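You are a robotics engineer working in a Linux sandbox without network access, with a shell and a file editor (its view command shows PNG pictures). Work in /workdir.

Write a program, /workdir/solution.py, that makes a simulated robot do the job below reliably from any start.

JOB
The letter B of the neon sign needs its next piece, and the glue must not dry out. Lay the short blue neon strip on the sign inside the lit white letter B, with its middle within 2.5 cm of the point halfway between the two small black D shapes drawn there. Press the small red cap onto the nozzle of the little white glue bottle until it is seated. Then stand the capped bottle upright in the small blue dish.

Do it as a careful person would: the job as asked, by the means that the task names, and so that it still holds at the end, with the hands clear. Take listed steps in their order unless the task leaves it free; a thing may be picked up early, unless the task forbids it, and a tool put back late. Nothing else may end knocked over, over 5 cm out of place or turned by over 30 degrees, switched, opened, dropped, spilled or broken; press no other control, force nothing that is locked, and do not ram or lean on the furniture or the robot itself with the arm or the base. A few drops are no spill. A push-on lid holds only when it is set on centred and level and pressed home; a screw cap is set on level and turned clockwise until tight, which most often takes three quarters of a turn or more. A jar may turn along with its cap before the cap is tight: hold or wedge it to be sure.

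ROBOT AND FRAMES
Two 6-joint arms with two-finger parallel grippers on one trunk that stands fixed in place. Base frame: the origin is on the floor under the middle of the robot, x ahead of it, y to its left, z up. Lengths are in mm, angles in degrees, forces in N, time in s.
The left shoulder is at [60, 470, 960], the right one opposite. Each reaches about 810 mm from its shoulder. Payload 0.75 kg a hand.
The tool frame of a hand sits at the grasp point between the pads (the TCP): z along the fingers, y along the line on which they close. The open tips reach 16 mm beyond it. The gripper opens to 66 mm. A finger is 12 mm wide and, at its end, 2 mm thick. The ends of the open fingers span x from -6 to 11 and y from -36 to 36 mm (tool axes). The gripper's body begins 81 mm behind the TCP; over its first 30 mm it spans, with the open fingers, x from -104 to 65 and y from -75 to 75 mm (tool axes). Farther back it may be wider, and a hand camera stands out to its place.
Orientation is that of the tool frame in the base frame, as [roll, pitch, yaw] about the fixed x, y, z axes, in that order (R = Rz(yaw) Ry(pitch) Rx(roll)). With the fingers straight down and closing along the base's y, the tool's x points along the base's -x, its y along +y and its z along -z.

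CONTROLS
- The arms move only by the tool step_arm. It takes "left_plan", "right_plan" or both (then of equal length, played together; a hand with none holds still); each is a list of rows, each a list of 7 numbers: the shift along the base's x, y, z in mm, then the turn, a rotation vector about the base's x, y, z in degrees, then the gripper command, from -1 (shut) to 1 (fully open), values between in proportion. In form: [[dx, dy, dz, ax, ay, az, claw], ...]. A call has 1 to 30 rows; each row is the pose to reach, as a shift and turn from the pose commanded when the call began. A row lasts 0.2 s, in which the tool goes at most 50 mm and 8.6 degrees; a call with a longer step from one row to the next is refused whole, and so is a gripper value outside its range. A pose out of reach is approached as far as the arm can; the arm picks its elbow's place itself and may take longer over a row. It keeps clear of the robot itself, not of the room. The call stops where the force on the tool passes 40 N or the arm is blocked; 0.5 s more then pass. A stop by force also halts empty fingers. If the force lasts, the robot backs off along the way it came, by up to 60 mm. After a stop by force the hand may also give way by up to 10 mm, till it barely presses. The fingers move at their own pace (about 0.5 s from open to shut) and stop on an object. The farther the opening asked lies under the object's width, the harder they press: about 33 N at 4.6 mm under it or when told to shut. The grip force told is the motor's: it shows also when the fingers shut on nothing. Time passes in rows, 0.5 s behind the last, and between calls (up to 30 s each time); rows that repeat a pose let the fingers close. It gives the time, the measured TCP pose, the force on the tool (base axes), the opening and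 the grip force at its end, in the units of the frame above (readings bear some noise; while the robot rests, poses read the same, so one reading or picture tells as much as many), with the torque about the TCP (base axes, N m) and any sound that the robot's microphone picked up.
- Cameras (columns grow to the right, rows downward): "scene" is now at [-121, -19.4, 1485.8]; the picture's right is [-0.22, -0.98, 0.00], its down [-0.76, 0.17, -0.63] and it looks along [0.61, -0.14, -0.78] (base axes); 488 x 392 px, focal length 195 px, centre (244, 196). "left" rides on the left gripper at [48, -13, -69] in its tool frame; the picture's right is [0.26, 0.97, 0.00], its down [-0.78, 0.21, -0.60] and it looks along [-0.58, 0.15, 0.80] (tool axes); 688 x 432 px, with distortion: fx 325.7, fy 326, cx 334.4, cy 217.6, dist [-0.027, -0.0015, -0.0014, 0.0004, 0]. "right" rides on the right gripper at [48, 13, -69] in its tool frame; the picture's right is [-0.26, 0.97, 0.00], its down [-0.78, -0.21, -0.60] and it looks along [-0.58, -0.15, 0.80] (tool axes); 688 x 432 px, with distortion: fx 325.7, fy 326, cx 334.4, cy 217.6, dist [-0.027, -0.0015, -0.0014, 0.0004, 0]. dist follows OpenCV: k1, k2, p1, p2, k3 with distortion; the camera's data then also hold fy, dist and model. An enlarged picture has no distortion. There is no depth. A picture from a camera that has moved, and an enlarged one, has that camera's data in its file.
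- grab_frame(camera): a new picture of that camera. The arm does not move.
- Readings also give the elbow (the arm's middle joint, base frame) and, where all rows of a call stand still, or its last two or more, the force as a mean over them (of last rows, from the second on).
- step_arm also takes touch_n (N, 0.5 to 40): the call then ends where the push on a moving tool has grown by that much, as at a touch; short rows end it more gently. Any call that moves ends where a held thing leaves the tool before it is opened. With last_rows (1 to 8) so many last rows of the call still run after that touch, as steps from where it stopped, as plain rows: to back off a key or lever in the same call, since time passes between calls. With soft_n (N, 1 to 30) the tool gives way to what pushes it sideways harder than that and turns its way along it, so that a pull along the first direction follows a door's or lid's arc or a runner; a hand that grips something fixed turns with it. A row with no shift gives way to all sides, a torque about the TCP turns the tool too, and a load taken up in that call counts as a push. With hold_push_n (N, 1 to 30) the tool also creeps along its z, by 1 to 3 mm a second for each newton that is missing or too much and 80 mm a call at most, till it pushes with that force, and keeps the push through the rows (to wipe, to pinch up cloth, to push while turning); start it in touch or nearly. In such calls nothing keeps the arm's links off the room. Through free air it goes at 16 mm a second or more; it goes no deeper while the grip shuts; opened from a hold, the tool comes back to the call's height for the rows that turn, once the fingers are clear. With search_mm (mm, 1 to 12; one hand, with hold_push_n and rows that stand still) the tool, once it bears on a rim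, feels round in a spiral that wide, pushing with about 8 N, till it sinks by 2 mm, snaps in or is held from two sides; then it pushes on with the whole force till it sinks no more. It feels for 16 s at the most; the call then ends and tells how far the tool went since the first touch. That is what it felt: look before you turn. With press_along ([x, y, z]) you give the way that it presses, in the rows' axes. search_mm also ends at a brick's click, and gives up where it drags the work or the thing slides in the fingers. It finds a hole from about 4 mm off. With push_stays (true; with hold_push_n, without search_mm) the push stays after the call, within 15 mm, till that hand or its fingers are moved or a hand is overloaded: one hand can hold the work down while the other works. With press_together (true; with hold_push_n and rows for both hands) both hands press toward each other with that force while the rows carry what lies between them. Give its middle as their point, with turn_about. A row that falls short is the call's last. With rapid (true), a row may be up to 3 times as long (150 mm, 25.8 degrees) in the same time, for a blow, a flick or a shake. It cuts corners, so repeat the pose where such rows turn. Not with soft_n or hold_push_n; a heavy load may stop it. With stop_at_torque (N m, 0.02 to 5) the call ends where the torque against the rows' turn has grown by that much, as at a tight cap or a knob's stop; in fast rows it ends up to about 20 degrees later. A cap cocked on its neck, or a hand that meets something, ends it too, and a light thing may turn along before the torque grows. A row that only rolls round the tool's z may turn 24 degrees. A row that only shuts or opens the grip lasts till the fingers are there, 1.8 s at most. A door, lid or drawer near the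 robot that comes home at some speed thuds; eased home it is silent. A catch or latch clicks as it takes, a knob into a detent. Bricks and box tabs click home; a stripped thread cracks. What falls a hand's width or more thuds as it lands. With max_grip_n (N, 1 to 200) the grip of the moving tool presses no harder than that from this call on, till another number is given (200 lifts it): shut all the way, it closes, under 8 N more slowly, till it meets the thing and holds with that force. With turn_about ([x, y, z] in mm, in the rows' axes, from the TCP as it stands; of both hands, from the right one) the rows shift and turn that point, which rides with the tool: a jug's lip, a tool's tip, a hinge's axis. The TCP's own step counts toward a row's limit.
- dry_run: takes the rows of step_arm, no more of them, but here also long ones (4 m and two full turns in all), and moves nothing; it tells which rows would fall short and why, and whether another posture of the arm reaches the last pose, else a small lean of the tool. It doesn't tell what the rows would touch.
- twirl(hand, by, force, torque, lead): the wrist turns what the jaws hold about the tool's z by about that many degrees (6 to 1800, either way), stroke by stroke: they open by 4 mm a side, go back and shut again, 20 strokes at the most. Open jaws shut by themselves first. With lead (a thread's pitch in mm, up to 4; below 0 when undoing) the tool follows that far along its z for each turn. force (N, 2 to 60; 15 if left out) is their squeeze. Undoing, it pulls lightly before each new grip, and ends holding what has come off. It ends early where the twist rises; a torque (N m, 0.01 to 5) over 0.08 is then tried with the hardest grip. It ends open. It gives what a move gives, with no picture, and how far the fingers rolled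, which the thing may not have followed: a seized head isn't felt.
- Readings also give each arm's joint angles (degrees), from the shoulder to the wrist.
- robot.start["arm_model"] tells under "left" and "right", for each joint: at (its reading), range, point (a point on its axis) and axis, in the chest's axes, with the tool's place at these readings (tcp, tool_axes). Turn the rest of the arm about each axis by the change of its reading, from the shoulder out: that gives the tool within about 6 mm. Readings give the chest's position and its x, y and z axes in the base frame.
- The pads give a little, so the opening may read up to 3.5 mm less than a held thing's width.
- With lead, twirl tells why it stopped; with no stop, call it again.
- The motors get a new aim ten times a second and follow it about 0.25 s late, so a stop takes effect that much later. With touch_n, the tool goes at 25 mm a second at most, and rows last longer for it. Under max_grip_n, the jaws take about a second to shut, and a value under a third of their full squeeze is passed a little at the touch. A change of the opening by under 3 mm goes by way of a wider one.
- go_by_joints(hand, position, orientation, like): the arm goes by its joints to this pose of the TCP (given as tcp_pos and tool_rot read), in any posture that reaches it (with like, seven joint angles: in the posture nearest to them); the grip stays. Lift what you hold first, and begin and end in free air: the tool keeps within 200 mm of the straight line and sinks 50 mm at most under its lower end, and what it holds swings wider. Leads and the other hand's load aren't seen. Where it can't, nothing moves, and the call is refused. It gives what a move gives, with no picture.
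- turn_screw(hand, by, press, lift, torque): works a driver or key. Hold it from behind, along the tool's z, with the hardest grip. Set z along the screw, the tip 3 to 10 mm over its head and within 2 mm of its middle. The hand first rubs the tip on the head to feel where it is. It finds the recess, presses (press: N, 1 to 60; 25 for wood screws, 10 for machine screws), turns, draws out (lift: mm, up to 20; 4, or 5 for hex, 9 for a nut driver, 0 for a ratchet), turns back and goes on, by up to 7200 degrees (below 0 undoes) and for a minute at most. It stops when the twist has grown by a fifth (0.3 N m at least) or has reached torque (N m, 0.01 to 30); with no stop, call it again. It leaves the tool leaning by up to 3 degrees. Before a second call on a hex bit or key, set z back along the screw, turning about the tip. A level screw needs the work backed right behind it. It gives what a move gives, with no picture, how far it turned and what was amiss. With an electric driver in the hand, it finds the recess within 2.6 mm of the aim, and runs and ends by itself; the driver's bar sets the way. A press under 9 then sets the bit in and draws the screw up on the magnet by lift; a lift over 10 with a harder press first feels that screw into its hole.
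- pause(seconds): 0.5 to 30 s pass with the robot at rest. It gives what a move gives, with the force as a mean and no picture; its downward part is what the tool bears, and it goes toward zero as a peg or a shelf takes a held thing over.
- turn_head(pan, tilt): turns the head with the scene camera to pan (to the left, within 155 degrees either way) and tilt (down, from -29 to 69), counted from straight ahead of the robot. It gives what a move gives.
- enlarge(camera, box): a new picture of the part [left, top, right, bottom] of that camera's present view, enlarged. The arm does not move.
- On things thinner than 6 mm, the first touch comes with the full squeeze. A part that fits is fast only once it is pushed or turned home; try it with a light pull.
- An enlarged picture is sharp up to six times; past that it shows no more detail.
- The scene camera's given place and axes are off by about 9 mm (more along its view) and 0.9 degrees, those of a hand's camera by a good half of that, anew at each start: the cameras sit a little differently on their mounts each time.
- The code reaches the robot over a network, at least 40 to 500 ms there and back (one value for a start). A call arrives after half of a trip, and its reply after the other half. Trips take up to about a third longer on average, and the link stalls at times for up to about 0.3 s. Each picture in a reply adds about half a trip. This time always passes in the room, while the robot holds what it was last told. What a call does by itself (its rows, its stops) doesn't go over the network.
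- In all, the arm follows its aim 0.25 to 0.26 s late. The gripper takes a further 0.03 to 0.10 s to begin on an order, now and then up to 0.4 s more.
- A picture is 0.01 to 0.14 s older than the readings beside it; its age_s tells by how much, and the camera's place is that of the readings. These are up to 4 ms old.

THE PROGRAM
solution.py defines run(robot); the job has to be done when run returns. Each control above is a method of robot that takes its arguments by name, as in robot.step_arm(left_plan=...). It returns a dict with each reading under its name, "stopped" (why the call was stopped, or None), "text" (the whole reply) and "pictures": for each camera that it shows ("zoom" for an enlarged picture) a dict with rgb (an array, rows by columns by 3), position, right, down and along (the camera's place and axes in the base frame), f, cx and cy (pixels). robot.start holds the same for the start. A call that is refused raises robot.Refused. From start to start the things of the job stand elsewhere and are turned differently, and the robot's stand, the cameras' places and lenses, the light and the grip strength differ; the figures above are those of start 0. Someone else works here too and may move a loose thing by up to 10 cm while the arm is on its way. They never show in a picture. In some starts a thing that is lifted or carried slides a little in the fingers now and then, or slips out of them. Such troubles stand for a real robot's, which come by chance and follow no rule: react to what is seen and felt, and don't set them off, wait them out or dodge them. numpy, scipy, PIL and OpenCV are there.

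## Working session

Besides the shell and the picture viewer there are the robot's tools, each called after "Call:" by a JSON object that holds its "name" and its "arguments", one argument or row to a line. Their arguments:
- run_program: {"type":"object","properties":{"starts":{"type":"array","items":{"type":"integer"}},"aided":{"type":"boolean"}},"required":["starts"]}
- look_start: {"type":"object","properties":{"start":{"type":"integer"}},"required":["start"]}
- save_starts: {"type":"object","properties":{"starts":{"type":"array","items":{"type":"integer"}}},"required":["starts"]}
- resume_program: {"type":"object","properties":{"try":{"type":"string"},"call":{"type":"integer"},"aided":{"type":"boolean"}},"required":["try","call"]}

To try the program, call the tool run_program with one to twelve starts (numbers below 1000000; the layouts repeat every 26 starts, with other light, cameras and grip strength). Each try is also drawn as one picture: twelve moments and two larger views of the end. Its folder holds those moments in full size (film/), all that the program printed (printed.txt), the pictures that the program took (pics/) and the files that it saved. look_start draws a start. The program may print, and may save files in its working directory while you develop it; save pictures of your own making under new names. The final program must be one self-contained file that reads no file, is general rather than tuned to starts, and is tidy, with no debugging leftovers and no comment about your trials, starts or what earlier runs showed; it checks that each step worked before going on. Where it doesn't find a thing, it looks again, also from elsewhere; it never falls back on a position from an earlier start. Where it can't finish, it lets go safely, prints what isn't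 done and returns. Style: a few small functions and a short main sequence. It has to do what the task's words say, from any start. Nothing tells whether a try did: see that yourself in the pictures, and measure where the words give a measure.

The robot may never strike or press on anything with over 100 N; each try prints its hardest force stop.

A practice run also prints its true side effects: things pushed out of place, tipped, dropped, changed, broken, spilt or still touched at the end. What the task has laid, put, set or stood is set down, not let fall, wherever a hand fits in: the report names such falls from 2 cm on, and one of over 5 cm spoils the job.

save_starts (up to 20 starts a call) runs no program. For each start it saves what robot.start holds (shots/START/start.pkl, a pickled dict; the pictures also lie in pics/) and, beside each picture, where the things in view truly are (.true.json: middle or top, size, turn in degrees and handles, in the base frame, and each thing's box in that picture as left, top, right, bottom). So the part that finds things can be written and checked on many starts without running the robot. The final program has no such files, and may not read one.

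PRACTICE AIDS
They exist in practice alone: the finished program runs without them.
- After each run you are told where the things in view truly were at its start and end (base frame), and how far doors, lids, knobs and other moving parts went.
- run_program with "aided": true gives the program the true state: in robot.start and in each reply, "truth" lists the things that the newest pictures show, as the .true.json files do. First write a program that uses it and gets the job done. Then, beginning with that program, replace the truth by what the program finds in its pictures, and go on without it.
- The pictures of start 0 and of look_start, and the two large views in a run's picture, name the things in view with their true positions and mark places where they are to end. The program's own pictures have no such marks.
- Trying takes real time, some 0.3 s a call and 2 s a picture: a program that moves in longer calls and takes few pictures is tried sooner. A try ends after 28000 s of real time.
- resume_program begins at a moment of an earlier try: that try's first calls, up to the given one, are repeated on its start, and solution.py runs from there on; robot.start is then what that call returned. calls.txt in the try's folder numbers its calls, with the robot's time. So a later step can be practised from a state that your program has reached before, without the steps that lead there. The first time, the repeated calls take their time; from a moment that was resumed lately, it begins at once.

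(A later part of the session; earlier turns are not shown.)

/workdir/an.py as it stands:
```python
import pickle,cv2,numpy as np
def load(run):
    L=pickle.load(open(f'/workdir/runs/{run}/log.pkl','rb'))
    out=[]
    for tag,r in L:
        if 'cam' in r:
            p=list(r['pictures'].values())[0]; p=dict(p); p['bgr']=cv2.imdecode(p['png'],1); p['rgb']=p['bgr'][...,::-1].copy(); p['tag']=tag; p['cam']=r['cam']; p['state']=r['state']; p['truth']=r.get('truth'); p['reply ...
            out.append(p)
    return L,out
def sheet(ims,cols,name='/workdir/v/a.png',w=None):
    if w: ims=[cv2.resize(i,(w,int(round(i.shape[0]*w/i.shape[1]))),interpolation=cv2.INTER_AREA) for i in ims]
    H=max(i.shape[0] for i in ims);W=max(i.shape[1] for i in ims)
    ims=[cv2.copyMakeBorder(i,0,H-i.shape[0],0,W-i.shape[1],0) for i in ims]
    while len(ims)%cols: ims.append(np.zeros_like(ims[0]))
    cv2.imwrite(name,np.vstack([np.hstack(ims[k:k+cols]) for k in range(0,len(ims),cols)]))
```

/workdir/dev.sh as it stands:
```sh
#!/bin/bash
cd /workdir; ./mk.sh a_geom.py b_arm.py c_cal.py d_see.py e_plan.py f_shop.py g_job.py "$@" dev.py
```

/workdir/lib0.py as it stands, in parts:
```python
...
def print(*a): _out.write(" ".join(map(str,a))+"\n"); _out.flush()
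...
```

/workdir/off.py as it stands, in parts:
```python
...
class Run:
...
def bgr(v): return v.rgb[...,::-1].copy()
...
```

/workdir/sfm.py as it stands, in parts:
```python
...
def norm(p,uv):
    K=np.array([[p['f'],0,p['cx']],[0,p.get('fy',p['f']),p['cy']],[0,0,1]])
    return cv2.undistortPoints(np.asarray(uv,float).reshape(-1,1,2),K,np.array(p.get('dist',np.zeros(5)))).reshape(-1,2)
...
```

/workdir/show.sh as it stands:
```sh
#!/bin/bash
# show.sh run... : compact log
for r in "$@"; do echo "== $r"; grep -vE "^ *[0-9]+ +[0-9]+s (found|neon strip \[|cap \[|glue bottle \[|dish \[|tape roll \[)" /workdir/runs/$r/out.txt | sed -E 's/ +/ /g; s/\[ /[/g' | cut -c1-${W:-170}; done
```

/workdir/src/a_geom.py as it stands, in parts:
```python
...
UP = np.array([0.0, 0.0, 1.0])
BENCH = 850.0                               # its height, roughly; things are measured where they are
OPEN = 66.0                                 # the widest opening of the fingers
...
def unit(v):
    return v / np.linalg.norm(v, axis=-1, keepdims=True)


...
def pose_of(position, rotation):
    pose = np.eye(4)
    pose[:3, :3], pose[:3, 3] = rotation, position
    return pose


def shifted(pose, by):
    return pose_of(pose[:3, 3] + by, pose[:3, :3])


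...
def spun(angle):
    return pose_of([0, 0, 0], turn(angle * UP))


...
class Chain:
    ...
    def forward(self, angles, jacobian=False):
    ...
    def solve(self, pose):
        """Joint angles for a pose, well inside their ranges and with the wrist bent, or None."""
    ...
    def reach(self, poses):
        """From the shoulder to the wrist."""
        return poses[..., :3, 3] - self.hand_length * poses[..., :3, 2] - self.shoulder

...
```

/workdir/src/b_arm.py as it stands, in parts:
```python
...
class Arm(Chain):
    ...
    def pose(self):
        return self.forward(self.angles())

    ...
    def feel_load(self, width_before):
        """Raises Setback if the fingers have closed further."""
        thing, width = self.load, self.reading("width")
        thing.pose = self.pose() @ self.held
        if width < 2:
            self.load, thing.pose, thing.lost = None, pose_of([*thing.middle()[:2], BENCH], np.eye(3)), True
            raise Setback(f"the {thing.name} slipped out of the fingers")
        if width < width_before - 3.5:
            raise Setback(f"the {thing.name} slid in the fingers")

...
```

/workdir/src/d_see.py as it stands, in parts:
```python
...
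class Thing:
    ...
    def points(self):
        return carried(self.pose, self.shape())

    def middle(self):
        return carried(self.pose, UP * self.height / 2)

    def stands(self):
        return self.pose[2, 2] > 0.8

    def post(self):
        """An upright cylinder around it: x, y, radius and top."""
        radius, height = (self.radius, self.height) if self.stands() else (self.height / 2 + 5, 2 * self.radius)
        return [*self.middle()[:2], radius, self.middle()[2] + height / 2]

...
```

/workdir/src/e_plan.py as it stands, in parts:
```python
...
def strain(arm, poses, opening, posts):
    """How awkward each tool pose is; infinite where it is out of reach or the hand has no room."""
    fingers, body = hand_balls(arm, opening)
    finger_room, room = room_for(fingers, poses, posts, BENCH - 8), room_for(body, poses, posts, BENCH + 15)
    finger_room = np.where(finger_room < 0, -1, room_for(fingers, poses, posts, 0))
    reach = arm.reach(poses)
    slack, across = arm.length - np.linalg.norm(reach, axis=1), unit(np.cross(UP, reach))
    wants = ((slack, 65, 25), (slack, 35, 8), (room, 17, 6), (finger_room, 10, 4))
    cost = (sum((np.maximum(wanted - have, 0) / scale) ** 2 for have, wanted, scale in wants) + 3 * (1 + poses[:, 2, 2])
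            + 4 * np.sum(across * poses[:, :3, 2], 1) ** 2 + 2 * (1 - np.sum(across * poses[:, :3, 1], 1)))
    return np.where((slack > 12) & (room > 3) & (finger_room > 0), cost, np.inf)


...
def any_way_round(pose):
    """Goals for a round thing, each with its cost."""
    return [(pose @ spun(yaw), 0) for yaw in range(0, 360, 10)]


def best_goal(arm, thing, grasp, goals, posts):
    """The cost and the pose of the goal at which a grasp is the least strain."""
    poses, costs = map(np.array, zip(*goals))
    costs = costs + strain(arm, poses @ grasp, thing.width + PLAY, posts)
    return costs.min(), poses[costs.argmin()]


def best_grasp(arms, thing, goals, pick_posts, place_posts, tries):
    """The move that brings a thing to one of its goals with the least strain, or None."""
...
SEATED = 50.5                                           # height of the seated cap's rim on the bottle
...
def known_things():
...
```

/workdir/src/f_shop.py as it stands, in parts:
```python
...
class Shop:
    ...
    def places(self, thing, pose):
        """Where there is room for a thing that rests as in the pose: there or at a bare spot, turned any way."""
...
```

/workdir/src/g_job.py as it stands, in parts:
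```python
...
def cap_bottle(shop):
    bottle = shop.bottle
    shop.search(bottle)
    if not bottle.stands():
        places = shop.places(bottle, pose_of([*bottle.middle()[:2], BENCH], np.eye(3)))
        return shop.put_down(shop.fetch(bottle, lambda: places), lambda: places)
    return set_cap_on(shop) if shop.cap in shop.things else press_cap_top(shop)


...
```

```bash
cd /workdir && cat > /tmp/t1.py <<'E'
import sys; sys.path.insert(0,'/workdir')
from off import *
R=Run('021_start57')
V=[v for v in R.views if 140<v.n<175]
print([(v.n,v.rgb.shape) for v in V])
cv2.imwrite('v/a.png',np.vstack([np.hstack([cv2.resize(bgr(v),(516,324)) for v in V[i:i+3]]) for i in (0,len(V)-3)]))
for n,t in R.T.items(): print(n,t)
E
python3 /tmp/t1.py; ls runs/021_start57 runs/021_start57/film
```

```text
[(146, (432, 688, 3)), (148, (432, 688, 3)), (150, (432, 688, 3)), (152, (432, 688, 3)), (155, (433, 688, 3)), (157, (433, 688, 3)), (160, (433, 688, 3)), (162, (433, 688, 3)), (165, (433, 688, 3)), (167, (433, 688, 3)), (170, (433, 688, 3))]
blue neon piece {'name': 'blue neon piece', 'centre': [578.0, 80.0, 860.0], 'size': [79.0, 11.0, 12.0], 'yaw': 0.0, 'tilt': 0, 'foot_top_z': [854.0, 865.0]}
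neon sign {'name': 'neon sign', 'centre': [578.0, -326.0, 857.0], 'size': [882.0, 720.0, 15.0], 'yaw': -90.0, 'tilt': 0, 'foot_top_z': [850.0, 865.0]}
glue bottle {'name': 'glue bottle', 'centre': [408.0, 184.0, 890.0], 'size': [31.0, 31.0, 80.0], 'yaw': -49.0, 'tilt': 0, 'foot_top_z': [850.0, 930.0]}
dish for end caps {'name': 'dish for end caps', 'top': [409.0, 277.0, 854.0], 'size': [76.0, 56.0], 'yaw': -18.0}
glue cap {'name': 'glue cap', 'centre': [380.0, 40.0, 866.0], 'size': [20.0, 20.0, 33.0], 'yaw': -90.0, 'tilt': 0, 'foot_top_z': [850.0, 883.0]}
neon flex end {'name': 'neon flex end', 'centre': [360.0, -426.0, 865.0], 'corners': [[464.0, -735.0, 895.0], [439.0, -148.0, 859.0], [325.0, -210.0, 859.0], [441.0, -729.0, 893.0]], 'top_z': 895.0}
tube of solder wire {'name': 'tube of solder wire', 'centre': [500.0, 470.0, 857.0], 'size': [16.0, 16.0, 94.0], 'yaw': -4.0, 'tilt': 90, 'foot_top_z': [847.0, 868.0]}
grinding wheel {'name': 'grinding wheel', 'centre': [373.0, 645.0, 915.0], 'moves': 'turns', 'axis': [-0.22, -0.98, 0.0], 'pivot': [369.0, 625.0, 915.0], 'now': 0.0, 'shut_open': [0.0, 360.0]}
short jack lead {'name': 'short jack lead', 'centre': [579.0, 266.0, 852.0], 'corners': [[597.0, 276.0, 855.0], [597.0, 276.0, 855.0], [562.0, 253.0, 852.0], [562.0, 253.0, 852.0]], 'top_z': 855.0}
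nearly used up roll of clear tape {'name': 'nearly used up roll of clear tape', 'centre': [572.0, 178.0, 873.0], 'size': [82.0, 80.0, 46.0], 'yaw': -90.0, 'tilt': 0, 'foot_top_z': [850.0, 896.0]}
cap of the black marker {'name': 'cap of the black marker', 'centre': [538.0, 607.0, 986.0], 'size': [16.0, 16.0, 45.0], 'yaw': -152.0, 'tilt': 19, 'foot_top_z': [962.0, 1010.0]}
yellow and black pliers {'name': 'yellow and black pliers', 'centre': [622.0, -71.0, 859.0], 'size': [122.0, 34.0, 10.0], 'yaw': -67.0, 'tilt': 0, 'foot_top_z': [854.0, 864.0]}
moving handle of the yellow and black pliers {'name': 'moving handle of the yellow and black pliers', 'centre': [637.0, -58.0, 859.0], 'moves': 'turns', 'axis': [0.0, 0.0, -1.0], 'pivot': [640.0, -99.0, 859.0], 'now': -0.0, 'shut_open': [0.0, 32.0]}
black side pliers {'name': 'black side pliers', 'centre': [672.0, -143.0, 859.0], 'size': [178.0, 38.0, 10.0], 'yaw': -93.0, 'tilt': 0, 'foot_top_z': [854.0, 864.0]}
moving handle of the black side pliers {'name': 'moving handle of the black side pliers', 'centre': [690.0, -144.0, 859.0], 'moves': 'turns', 'axis': [0.0, 0.0, -1.0], 'pivot': [676.0, -205.0, 859.0], 'now': 0.0, 'shut_open': [0.0, 32.0]}
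iron cord {'name': 'iron cord', 'centre': [617.0, 240.0, 888.0], 'corners': [[799.0, 175.0, 872.0], [580.0, 439.0, 853.0], [457.0, 335.0, 854.0], [699.0, 4.0, 1018.0]], 'top_z': 1018.0}
power jack with screw terminals {'name': 'power jack with screw terminals', 'centre': [612.0, 271.0, 856.0], 'size': [30.0, 14.0, 12.0], 'yaw': 160.0, 'tilt': 0, 'foot_top_z': [850.0, 862.0]}
moving handle of the long nose pliers {'name': 'moving handle of the long nose pliers', 'centre': [729.0, -172.0, 859.0], 'moves': 'turns', 'axis': [0.0, 0.0, -1.0], 'pivot': [747.0, -134.0, 859.0], 'now': 0.0, 'shut_open': [0.0, 32.0]}
soldering iron {'name': 'soldering iron', 'centre': [802.0, 73.0, 957.0], 'size': [27.0, 27.0, 233.0], 'yaw': 126.0, 'tilt': 62, 'foot_top_z': [890.0, 1023.0]}
longer bendable neon piece {'name': 'longer bendable neon piece', 'centre': [534.0, -282.0, 860.0], 'size': [14.0, 7.0, 12.0], 'yaw': -96.0, 'tilt': 0, 'foot_top_z': [854.0, 865.0]}
segment {'name': 'segment', 'centre': [533.0, -294.0, 860.0], 'moves': 'turns', 'axis': [0.0, 0.0, 1.0], 'pivot': [533.0, -289.0, 854.0], 'now': 0.0, 'shut_open': [-60.0, 60.0]}
orange side pliers {'name': 'orange side pliers', 'centre': [655.0, 322.0, 855.0], 'size': [152.0, 30.0, 10.0], 'yaw': 11.0, 'tilt': 0, 'foot_top_z': [850.0, 860.0]}
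moving handle of the orange side pliers {'name': 'moving handle of the orange side pliers', 'centre': [643.0, 342.0, 855.0], 'moves': 'turns', 'axis': [0.0, 0.0, -1.0], 'pivot': [695.0, 335.0, 855.0], 'now': 0.0, 'shut_open': [0.0, 32.0]}
white pen cup {'name': 'white pen cup', 'top': [568.0, 588.0, 854.0], 'size': [40.0, 40.0], 'yaw': -90.0}
silicone end cap {'name': 'silicone end cap', 'centre': [350.0, -293.0, 857.0], 'size': [10.0, 14.0, 7.0], 'yaw': -120.0, 'tilt': 0, 'foot_top_z': [854.0, 861.0]}
yellow bottle top {'name': 'yellow bottle top', 'centre': [576.0, 198.0, 855.0], 'size': [19.0, 18.0, 11.0], 'yaw': -90.0, 'tilt': 0, 'foot_top_z': [850.0, 861.0]}
soldering station switch {'name': 'soldering station switch', 'centre': [746.0, 118.0, 887.0], 'moves': 'turns', 'axis': [0.57, 0.33, 0.75], 'pivot': [747.0, 119.0, 886.0], 'now': 12.0, 'shut_open': [-12.0, 12.0]}
temperature dial {'name': 'temperature dial', 'centre': [764.0, 129.0, 916.0], 'moves': 'turns', 'axis': [0.65, 0.37, -0.66], 'pivot': [769.0, 131.0, 912.0], 'now': 180.0, 'shut_open': [0.0, 270.0]}
soldering station {'name': 'soldering station', 'centre': [818.0, 120.0, 907.0], 'size': [112.0, 150.0, 114.0], 'yaw': -61.0, 'tilt': 0, 'foot_top_z': [850.0, 964.0]}
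long nose pliers {'name': 'long nose pliers', 'centre': [750.0, -156.0, 859.0], 'size': [169.0, 32.0, 10.0], 'yaw': 76.0, 'tilt': 0, 'foot_top_z': [854.0, 864.0]}
neon flex coil {'name': 'neon flex coil', 'centre': [494.0, -669.0, 888.0], 'size': [156.0, 156.0, 48.0], 'yaw': -90.0, 'tilt': 0, 'foot_top_z': [864.0, 912.0]}
battery strip tester {'name': 'battery strip tester', 'centre': [440.0, -930.0, 870.0], 'size': [110.0, 70.0, 40.0], 'yaw': -90.0, 'tilt': 0, 'foot_top_z': [850.0, 890.0]}
tester switch {'name': 'tester switch', 'centre': [459.0, -970.0, 882.0], 'moves': 'turns', 'axis': [0.0, 1.0, 0.0], 'pivot': [460.0, -970.0, 880.0], 'now': -12.0, 'shut_open': [-12.0, 12.0]}
runs/021_start57:
calls.txt
film
film.png
log.pkl
out.txt
pics
printed.txt
solution.py

runs/021_start57/film:
00_0s.png
01_28s.png
02_60s.png
03_106s.png
04_133s.png
05_176s.png
06_218s.png
07_273s.png
08_340s.png
09_400s.png
10_497s.png
11_591s.png
```

View /workdir/v/a.png

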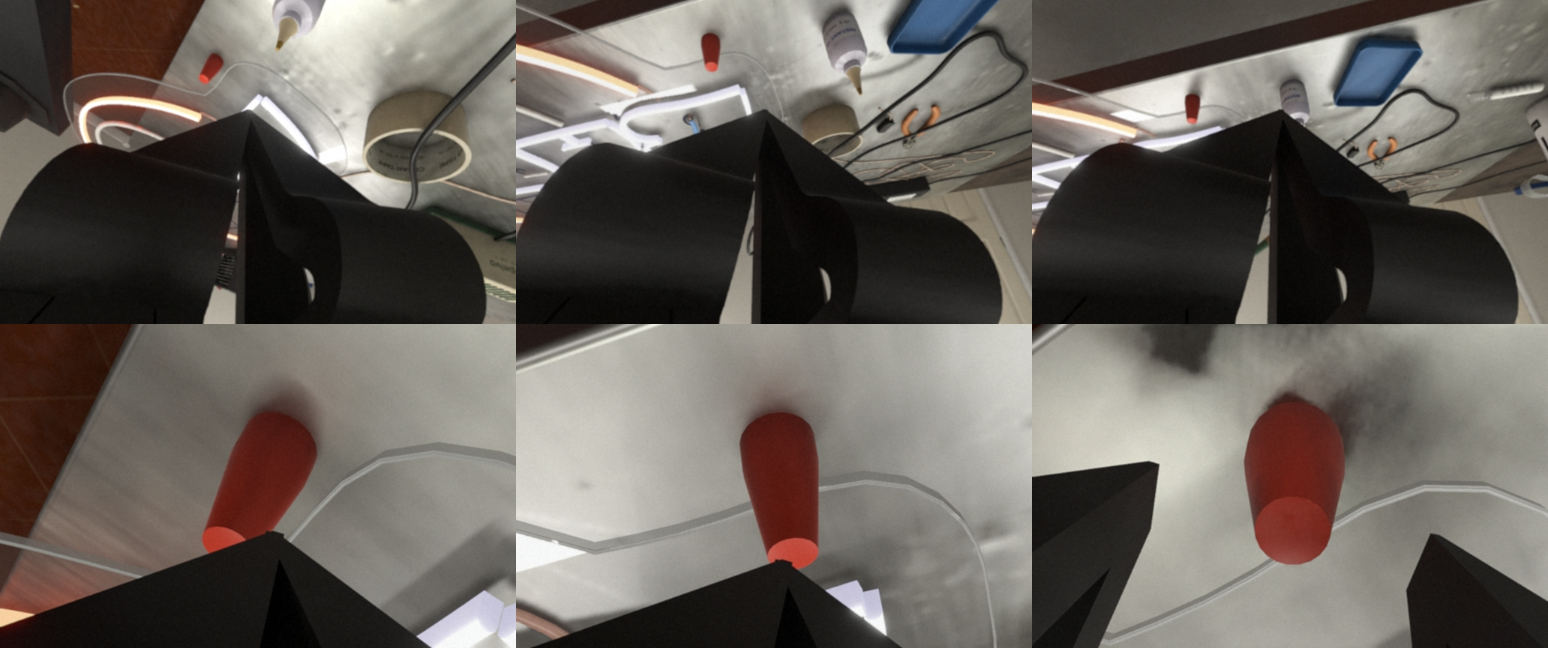

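```bash
cd /workdir && cat > /tmp/t1.py <<'E'
import sys; sys.path.insert(0,'/workdir')
from off import *
R=Run('021_start52'); 
for a in R.arms.values(): print(a.limits, a.length, a.hand_length)
things=known_things(); strip,cap,bottle,dish,tape=things
b=np.array(R.T['glue bottle']['centre']); print(b)
bottle.pose=pose_of([b[0],b[1],850],np.eye(3))
goals=any_way_round(shifted(bottle.pose,SEATED*UP))
for yaw in range(0,360,30):
    cap.pose=shifted(spun(yaw),[407,-36,850])@cap.rests[1]
    grasps=[(spun(t),g,c) for t,g,c in cap.grasps(cap)]
    picks=np.array([cap.pose@t@g for t,g,_ in grasps])
    for arm in R.arms.values():
        c=strain(arm,picks,39,[bottle.post()])
        g=np.array([best_goal(arm,cap,gr,goals,[])[0] for _,gr,_ in grasps])
        tot=c+g; i=tot.argmin()
        print(yaw,arm.side,np.isfinite(c).sum(),np.isfinite(g).sum(),np.isfinite(tot).sum(),round(tot[i],1),i, arm.solve(picks[i]) , arm.solve(best_goal(arm,cap,grasps[i][1],goals,[])[1]@grasps[i][1]))
E
python3 /tmp/t1.py; ./show.sh 021_start52 | tail -22
```

```text
[[-175. -104.    2. -175. -105. -175.]
 [ 175.   70.  178.  175.  126.  175.]] 605.8361837366667 199.81233695694885
[[-175. -104.    2. -175. -105. -175.]
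 [ 175.   70.  178.  175.  126.  175.]] 605.8768794985201 199.80890871065378
[432.  52. 890.]
0 left 3 24 0 inf 0 None [33.55 41.79 64.56 43.64 75.58 81.38]
0 right 17 24 0 inf 0 None None
30 left 0 24 0 inf 0 None [33.55 41.79 64.56 43.64 75.58 81.38]
30 right 15 24 0 inf 0 None None
60 left 0 24 0 inf 0 None [33.55 41.79 64.56 43.64 75.58 81.38]
60 right 14 24 0 inf 0 None None
90 left 0 24 0 inf 0 None [33.55 41.79 64.56 43.64 75.58 81.38]
90 right 14 24 0 inf 0 None None
120 left 9 24 0 inf 0 None [33.55 41.79 64.56 43.64 75.58 81.38]
120 right 19 24 0 inf 0 None None
150 left 16 24 5 7.5 23 [  61.73   39.18   77.74  -37.91   33.44 -121.69] None
150 right 31 24 5 7.1 23 [ 64.37  49.1   58.84 -40.8   79.09 -75.08] None
180 left 13 24 5 6.8 24 [  65.27   49.88   55.49  -36.81   63.16 -101.03] None
180 right 26 24 5 6.2 24 [ 61.78  36.45  80.86 -41.27  51.81 -95.15] None
210 left 0 24 0 inf 0 None [33.55 41.79 64.56 43.64 75.58 81.38]
210 right 25 24 5 6.3 24 [  56.64   29.56   93.42  -33.93   28.2  -127.32] None
240 left 0 24 0 inf 0 None [33.55 41.79 64.56 43.64 75.58 81.38]
240 right 23 24 5 6.2 24 [ 49.15  28.27  95.7   17.7   21.4  154.58] None
270 left 3 24 0 inf 0 None [33.55 41.79 64.56 43.64 75.58 81.38]
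270 right 23 24 5 6.3 24 [ 42.68  32.9   87.36  41.02  41.24 105.51] None
300 left 6 24 0 inf 0 None [33.55 41.79 64.56 43.64 75.58 81.38]
300 right 30 24 5 5.9 24 [39.68 42.59 69.38 39.13 66.78 84.07] None
330 left 6 24 0 inf 0 None [33.55 41.79 64.56 43.64 75.58 81.38]
330 right 31 24 5 12.3 25 [41.34 56.31 41.4  30.22 93.13 70.05] None
123 251s measure glue bottle left [432.93 44.64 849.32] shift [0.92 -1.11 -1.32 0. 0. 1.29] [0.54 0.71] vs true [0.9 -7.4 -0.7] tilt 0/0
128 261s measure cap left [378.83 -66.11 847.62] shift [0.61 -1.26 -2.12 0. 0. 3.43] [0.9 0.88] vs true [-1.2 -6.1 -2.1] tilt 0/0
128 261s move cap left cost 0.61 pitch 24.0 24.0 slack 58.45 103.48 [60. 44. 62. -2. 50. 5.] [50. 29. 79. -3. 48. 7.]
131 266s confirm cap shift [0.05 0.05 0.18] 0.87 0.99 vs true [-1.1 -6.1 -1.9] tilt 0/0
136 274s down [1.68 0.39 0.72]
137 275s gripped [3.41 1.47 0.82 0.06 0.03 -0.06] 19.1 19.5
INJECT drop cap [382.67 -65.25 900.07]
141 280s SETBACK the cap slipped out of the fingers
155 311s measure cap right [394.72 -52.75 863.61] shift [-0.32 -0.75 0.56 -0. -0. 3.98] [0.87 0.89] vs true [-1.2 -5. -0.7] tilt 97/98
155 311s SETBACK there is no way to move the cap
155 311s SETBACK there is no way to move the cap
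155 311s SETBACK there is no way to move the cap
155 311s SETBACK there is no way to move the cap
155 311s SETBACK there is no way to move the cap
155 311s SETBACK there is no way to move the cap
155 311s SETBACK there is no way to move the cap
155 311s SETBACK there is no way to move the cap
155 311s SETBACK there is no way to move the cap
155 311s strip miss [0.75 1.29 0.14]
161 351s measure neon strip right [511.44 -113.64 854.71] shift [-0.82 -0.3 0.57 0. 0. 0.31] [0.67 0.62] vs true [-1.6 -3.6 0.7] tilt 0/0
161 351s strip miss [-0.06 0.99 0.71]
RESULT strip [0. -7. 3.] tilt 0 cap [-25. -88. -28.] bottle [44. -131. 36.]
```

```bash
cd /workdir && ./show.sh 021_start54 021_start55 | grep -A14 "INJECT drop cap"; cat > /tmp/t1.py <<'E'
import sys; sys.path.insert(0,'/workdir')
from off import *
for run,lo,hi in (('021_start52',141,156),('021_start54',130,152),('021_start55',135,155)):
    R=Run(run); V=[v for v in R.views if lo<v.n<=hi]
    print(run,[(v.n,v.f) for v in V], V[-1].truth.get('glue cap'))
    cv2.imwrite(f'v/{run}.png',np.hstack([cv2.resize(bgr(v),(344,216)) for v in V[:6]]))
cv2.imwrite('v/a.png',np.vstack([cv2.imread(f'v/021_start{i}.png') for i in (52,54,55)]))
E
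python3 /tmp/t1.py
```

```text
INJECT drop cap [383.82 -52.15 943.66]
135 266s SETBACK the cap slipped out of the fingers
149 296s measure cap right [375.65 -49.62 856.55] shift [-0.71 -2.23 -2.27 0. -0. 43.65] [0.78 0.07] vs true [7.5 1.6 -11.7] tilt 0/98
149 296s SETBACK there is no way to move the cap
149 296s SETBACK there is no way to move the cap
149 296s SETBACK there is no way to move the cap
149 296s SETBACK there is no way to move the cap
149 296s SETBACK there is no way to move the cap
149 296s SETBACK there is no way to move the cap
149 296s SETBACK there is no way to move the cap
149 296s SETBACK there is no way to move the cap
149 296s SETBACK there is no way to move the cap
149 296s strip miss [1.44 3. 0.14]
154 334s measure neon strip right [513.67 -107.02 854.7 ] shift [-0.02 0.1 0.56 0. 0. -0.28] [0.73 0.64] vs true [-0.3 1. 0.7] tilt 0/0
154 334s strip miss [1.42 3.1 0.7 ]
--
INJECT drop cap [346.51 51.8 952.65]
 SOUND 138 heard thud
139 283s SETBACK the cap slipped out of the fingers
154 313s measure cap left [384.48 81.1 853.51] shift [-0.19 1.02 0.39 0. 0. 2.55] [0.65 0.62] vs true [-0.5 2.1 3.8] tilt 180/0
154 313s move cap right cost 1.62 pitch 33.0 33.0 slack 67.33 56.7 [56. 43. 66. 18. 41. -32.] [64. 41. 61. -2. 45. 4.]
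154 313s move cap right cost 1.62 pitch 33.0 33.0 slack 67.33 56.7 [56. 43. 66. 18. 41. -32.] [64. 41. 61. -2. 45. 4.]
160 328s measure glue bottle right [350.09 108.67 849.13] shift [0.33 -0.62 -1.02 0. 0. 4.26] [0.55 0.52] vs true [0.1 1.7 -0.9] tilt 0/0
166 341s measure cap right [384.38 80.9 851.8 ] shift [-0.11 -0.21 -1.71 0. 0. 3.15] [0.6 0.63] vs true [-0.6 1.9 2.1] tilt 180/0
166 341s move cap right cost 1.66 pitch 33.0 33.0 slack 65.37 57.39 [55. 44. 65. 20. 43. -37.] [63. 41. 61. 2. 45. -3.]
170 347s confirm cap shift [0.01 0.02 -0.01] 0.59 1.0 vs true [-0.6 1.9 2.1] tilt 180/0
174 354s down [0.09 1.2 -1.53]
175 356s gripped [0.08 0.91 -1.83 0.36 0.12 0.03] 14.8 21.9
176 357s SETBACK the fingers missed the cap
176 357s move cap right cost 1.66 pitch 33.0 33.0 slack 65.35 57.39 [55. 44. 65. 20. 43. -37.] [63. 41. 61. 2. 45. -3.]
176 357s move cap right cost 1.66 pitch 33.0 33.0 slack 65.35 57.39 [55. 44. 65. 20. 43. -37.] [63. 41. 61. 2. 45. -3.]
021_start52 [(144, 325.7), (146, 325.7), (148, 325.7), (150, 325.7), (153, 1053.7), (155, 974.6)] {'name': 'glue cap', 'centre': [407.0, -36.0, 862.0], 'size': [20.0, 20.0, 33.0], 'yaw': -39.0, 'tilt': 97, 'foot_top_z': [847.0, 877.0]}
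021_start54 [(137, 325.7), (139, 325.7), (141, 325.7), (143, 325.7), (147, 1177.3), (149, 1181.6), (152, 686.2)] {'name': 'glue cap', 'centre': [384.0, -48.0, 866.0], 'size': [20.0, 20.0, 33.0], 'yaw': -88.0, 'tilt': 0, 'foot_top_z': [850.0, 883.0]}
021_start55 [(141, 325.7), (143, 325.7), (145, 325.7), (147, 325.7), (150, 1089.4), (154, 1072.1)] {'name': 'glue cap', 'centre': [385.0, 79.0, 866.0], 'size': [20.0, 20.0, 33.0], 'yaw': -26.0, 'tilt': 180, 'foot_top_z': [850.0, 883.0]}
```

View /workdir/v/a.png

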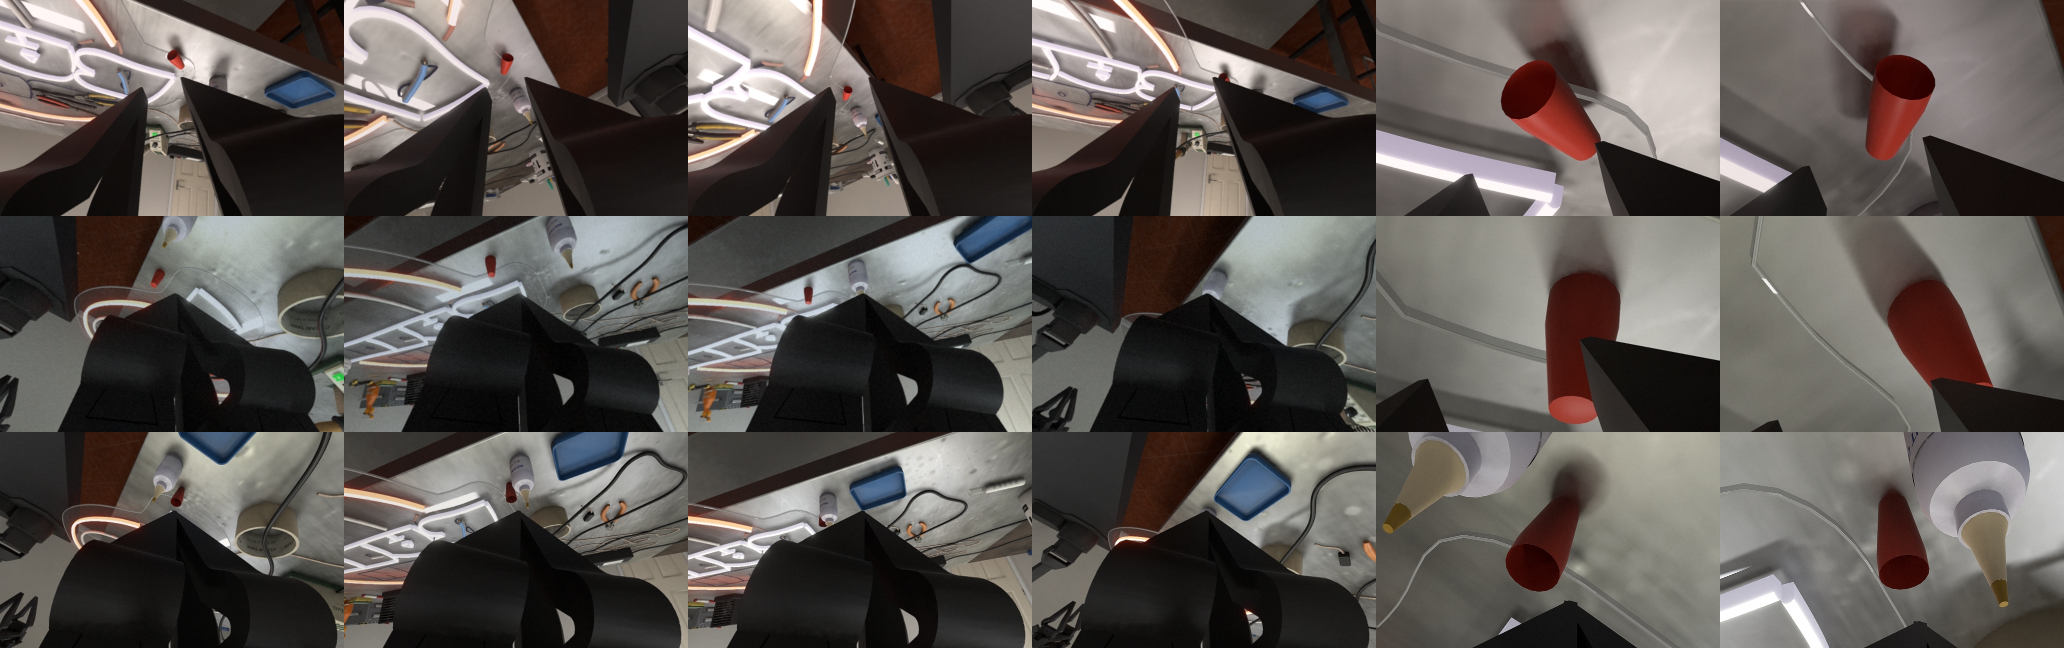

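```bash
cd /workdir && cat > /tmp/t1.py <<'E'
import sys; sys.path.insert(0,'/workdir')
from off import *
R=Run('021_start52'); a=R.arms['right']
print(a.points,a.axes,a.zero,a.tool)
L=np.linalg.norm(np.diff(a.points[[1,2,4]],axis=0),axis=1); print(L)
f=unit(a.points[4]-a.points[2]); print(f,a.axes[3],np.degrees(np.arccos(abs(f@a.axes[3]))))
rng=np.random.default_rng(0)
for k in range(12):
    q=np.array([rng.uniform(20,60),rng.uniform(10,50),rng.uniform(40,110),rng.uniform(-100,100),rng.uniform(-20,90),0])
    P=a.forward(q); reach=a.reach(P); d=np.linalg.norm(reach); across=unit(np.cross(UP,reach))
    g=np.arccos((d*d+L[1]**2-L[0]**2)/(2*d*L[1]))
    fore=Rotation.from_rotvec(g*across).apply(reach/d)
    under=np.cross(across,fore)
    print(q.round(), np.degrees(np.arccos(fore@P[:3,2])).round(), np.degrees(np.arctan2(across@P[:3,2],under@P[:3,2])).round())
E
python3 /tmp/t1.py
```

```text
[[  59.81 -470.01  911.8 ]
 [  59.81 -470.01  959.9 ]
 [ 122.53 -361.42 1238.8 ]
 [ 221.56 -189.94 1266.8 ]
 [ 271.18 -104.15 1280.8 ]
 [ 270.58 -105.05 1176.  ]] [[ 0.    0.    1.  ]
 [-0.87  0.5   0.  ]
 [-0.87  0.5   0.  ]
 [ 0.5   0.86  0.14]
 [-0.87  0.5   0.  ]
 [-0.01 -0.01 -1.  ]] [60.   12.99 68.98  0.03 98.59 59.81] [[  -1.     -0.     -0.    270.18]
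 [  -0.      1.     -0.01 -105.75]
 [   0.     -0.01   -1.   1081.  ]
 [   0.      0.      0.      1.  ]]
[305.79 300.08]
[0.5  0.86 0.14] [0.5  0.86 0.14] 0.0017705719589832729
[ 45.  21.  43. -97.  69.   0.] 69.0 -97.0
[57. 34. 91.  9. 83.  0.] 83.0 9.0
[ 53.  10. 100. -93.  60.   0.] 60.0 -93.0
[ 27.  45.  78. -40.  26.   0.] 26.0 -40.0
[21. 15. 87. 29. 48.  0.] 48.0 29.0
[ 35.  50. 109.  37.  52.   0.] 52.0 37.0
[48. 26. 49. 44. 38.  0.] 38.0 44.0
[ 32.  29. 102.  87.  19.   0.] 19.0 87.0
[ 43.  23.  82. -32.  23.   0.] 23.0 -32.0
[ 56.  19.  84. -83.  72.   0.] 72.0 -83.0
[ 51.  20. 101. -88.  17.   0.] 17.0 -88.0
[ 26.  28.  96. -54. -14.   0.] 14.0 126.0
```

```bash
cd /workdir && cp -r src src_v2 && python3 - <<'E'
import re
def sub(f,a,b,c=1):
    s=open('src/'+f).read(); assert s.count(a)>=1,(f,a); open('src/'+f,'w').write(s.replace(a,b) if c==0 else s.replace(a,b,c))
sub('e_plan.py','''    slack, across = arm.length - np.linalg.norm(reach, axis=1), unit(np.cross(UP, reach))
''','''    slack, across = arm.length - np.linalg.norm(reach, axis=1), unit(np.cross(UP, reach))
    droop = np.arccos(np.minimum(1 - slack / arm.length, 1))[:, None]       # of the forearm, against the reach
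    beneath = np.cos(droop) * np.cross(across, unit(reach)) - np.sin(droop) * unit(reach)
    bend, sideways = (np.sum(way * poses[:, :3, 2], 1) for way in (beneath, across))        # of the wrist
''')
sub('e_plan.py','''            + 4 * np.sum(across * poses[:, :3, 2], 1) ** 2 + 2 * (1 - np.sum(across * poses[:, :3, 1], 1)))
    return np.where((slack > 12) & (room > 3) & (finger_room > 0), cost, np.inf)''','''            + 4 * sideways ** 2 + 2 * (1 - np.sum(across * poses[:, :3, 1], 1)))
    return np.where((slack > 12) & (room > 3) & (finger_room > 0) & (bend + 0.35 * np.abs(sideways) > 0.25), cost, np.inf)''')
sub('b_arm.py','''            self.load, thing.pose, thing.lost = None, pose_of([*thing.middle()[:2], BENCH], np.eye(3)), True
''','''            self.load, self.opening, thing.pose, thing.lost = None, OPEN, thing.spot(), True
''')
sub('d_see.py','''    def stands(self):
''','''    def spot(self):
        """The pose on the bench under its middle."""
        return pose_of([*self.middle()[:2], BENCH], np.eye(3))

    def stands(self):
''')
sub('g_job.py','''shop.places(bottle, pose_of([*bottle.middle()[:2], BENCH], np.eye(3)))''','''shop.places(bottle, bottle.spot())''')
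E
cat > /tmp/t1.py <<'E'
import sys; sys.path.insert(0,'/workdir')
from off import *
for run in ('021_start52','021_start55','021_start57','020_start24','020_start46'):
  R=Run(run); 
  things=known_things(); strip,cap,bottle,dish,tape=things
  b=np.array(R.T['glue bottle']['centre']); c=np.array(R.T['glue cap']['centre']); print(run,b,c)
  bottle.pose=pose_of([b[0],b[1],850],np.eye(3))
  goals=any_way_round(shifted(bottle.pose,SEATED*UP))
  out=[]
  for yaw in range(0,360,30):
    cap.pose=shifted(spun(yaw),[c[0]+20,c[1]+20,850])@cap.rests[1]
    m=best_grasp(R.arms.values(),cap,goals,[bottle.post()],[],200)
    if m: print(yaw,m.arm.side,round(m.cost,1),*[np.degrees(np.arccos(-p[2,2])).round() for p in (cap.pose@m.twist@m.grasp,m.goal@m.grasp)],m.arm.solve(cap.pose@m.twist@m.grasp).round(),m.arm.solve(m.goal@m.grasp).round())
E
time python3 /tmp/t1.py
```

```text
021_start52 [432.  52. 890.] [380. -60. 866.]
150 right 7.8 36.0 62.0 [ 64.  47.  62. -37.  77. -76.] [ 67.  40.  79. -80.  41. 103.]
180 right 8.5 36.0 62.0 [ 62.  35.  83. -42.  51. -94.] [ 67.  40.  79. -80.  41. 103.]
210 right 8.5 36.0 62.0 [  57.   28.   95.  -35.   28. -126.] [ 67.  40.  79. -80.  41. 103.]
240 right 8.5 36.0 62.0 [ 49.  27.  98.  18.  20. 155.] [ 67.  40.  79. -80.  41. 103.]
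270 right 8.5 36.0 62.0 [ 43.  32.  90.  42.  40. 105.] [ 67.  40.  79. -80.  41. 103.]
300 right 8.1 36.0 62.0 [40. 41. 72. 40. 66. 83.] [ 67.  40.  79. -80.  41. 103.]
330 right 10.8 36.0 62.0 [40. 55. 45. 34. 93. 68.] [ 67.  40.  79. -80.  41. 103.]
021_start55 [350. 107. 890.] [330. -10. 866.]
60 left 15.7 32.0 66.0 [47. 38. 77. 36. 60. 91.] [  28.   22.  116.   86.   60. -133.]
180 right 8.2 36.0 62.0 [ 70.  40.  75. -40.  59. -91.] [ 75.  40.  79. -80.  39. 102.]
210 right 8.4 36.0 62.0 [  66.   32.   90.  -38.   34. -117.] [ 75.  40.  79. -80.  39. 102.]
240 right 9.5 40.0 58.0 [59. 28. 97.  4. 15. -5.] [ 72.  37.  84. -78.  27. -85.]
270 right 8.4 36.0 62.0 [ 52.  32.  89.  39.  36. 114.] [ 75.  40.  79. -80.  39. 102.]
300 right 8.2 36.0 62.0 [48. 41. 73. 40. 61. 89.] [ 75.  40.  79. -80.  39. 102.]
330 right 10.3 36.0 62.0 [47. 55. 46. 35. 89. 74.] [ 75.  40.  79. -80.  39. 102.]
021_start57 [408. 184. 890.] [380.  40. 866.]
30 left 9.5 36.0 62.0 [39. 52. 52. 33. 91. 65.] [  18.   15.  124.   91.   51. -133.]
60 left 9.5 36.0 62.0 [38. 39. 77. 40. 65. 80.] [  18.   15.  124.   91.   51. -133.]
120 left 7.6 40.0 58.0 [ 47.  24. 104.  33.  15. -42.] [ 21.  47.  64.  44. 108.  50.]
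150 left 8.0 40.0 58.0 [ 56.  26. 102. -48.  22.  66.] [ 21.  47.  64.  44. 108.  50.]
180 left 9.7 36.0 62.0 [ 61.  32.  89. -43.  49. -93.] [  18.   15.  124.   91.   51. -133.]
210 right 7.4 36.0 62.0 [  63.   44.   67.  -29.   41. -130.] [ 66.  53.  54. -51.  18.  57.]
240 left 14.2 32.0 66.0 [ 60.  55.  44. -28.  97. -60.] [ 63.  21. 119. -86.  61. 135.]
270 right 7.4 36.0 62.0 [ 51.  45.  64.  31.  45. 123.] [ 66.  53.  54. -51.  18.  57.]
300 right 15.2 40.0 58.0 [46. 58. 41. 40. 73. 97.] [63. 52. 53. -7. 17.  8.]
020_start24 [367.  78. 890.] [380. -60. 866.]
60 left 13.3 36.0 62.0 [46. 54. 48. 37. 71. 96.] [ 71.  22. 113. -87.  51. 126.]
120 left 10.0 40.0 58.0 [ 55.  37.  81.   8.  22. -11.] [ 33.  50.  58.  51. 101.  60.]
150 right 8.9 36.0 62.0 [ 64.  47.  62. -37.  77. -76.] [ 72.  36.  86. -86.  36. 108.]
180 right 8.1 36.0 62.0 [ 62.  35.  83. -42.  51. -94.] [ 72.  36.  86. -86.  36. 108.]
210 right 8.2 36.0 62.0 [  57.   28.   95.  -35.   28. -126.] [ 72.  36.  86. -86.  36. 108.]
240 right 8.1 36.0 62.0 [ 49.  27.  98.  18.  20. 155.] [ 72.  36.  86. -86.  36. 108.]
270 right 8.2 36.0 62.0 [ 43.  32.  90.  42.  40. 105.] [ 72.  36.  86. -86.  36. 108.]
300 right 7.8 36.0 62.0 [40. 41. 72. 40. 66. 83.] [ 72.  36.  86. -86.  36. 108.]
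330 right 10.4 36.0 62.0 [40. 55. 45. 34. 93. 68.] [ 72.  36.  86. -86.  36. 108.]
020_start46 [434.  58. 890.] [ 430. -160.  866.]
90 right 14.6 32.0 66.0 [ 48.  57.  40. -22. 107. -44.] [ 67.  41.  79. -87.  42. 110.]
120 right 6.9 36.0 62.0 [ 52.  46.  62. -33.  87. -62.] [ 67.  41.  77. -79.  41. 102.]
150 right 8.0 36.0 62.0 [ 53.  35.  84. -41.  63. -77.] [ 67.  41.  77. -79.  41. 102.]
180 right 8.5 36.0 62.0 [ 50.  26.  99. -46.  39. -97.] [ 67.  41.  77. -79.  41. 102.]
210 right 8.5 36.0 62.0 [  43.   22.  107.  -27.   17. -144.] [ 67.  41.  77. -79.  41. 102.]
240 right 8.5 36.0 62.0 [ 35.  23. 106.  39.  23. 122.] [ 67.  41.  77. -79.  41. 102.]
270 right 8.5 36.0 62.0 [29. 29. 95. 45. 47. 90.] [ 67.  41.  77. -79.  41. 102.]
300 right 7.7 36.0 62.0 [27. 38. 77. 38. 71. 72.] [ 67.  41.  77. -79.  41. 102.]
330 right 7.3 36.0 62.0 [29. 51. 54. 30. 95. 56.] [ 67.  41.  77. -79.  41. 102.]
real	0m6.926s
user	0m6.842s
sys	0m0.587s
```

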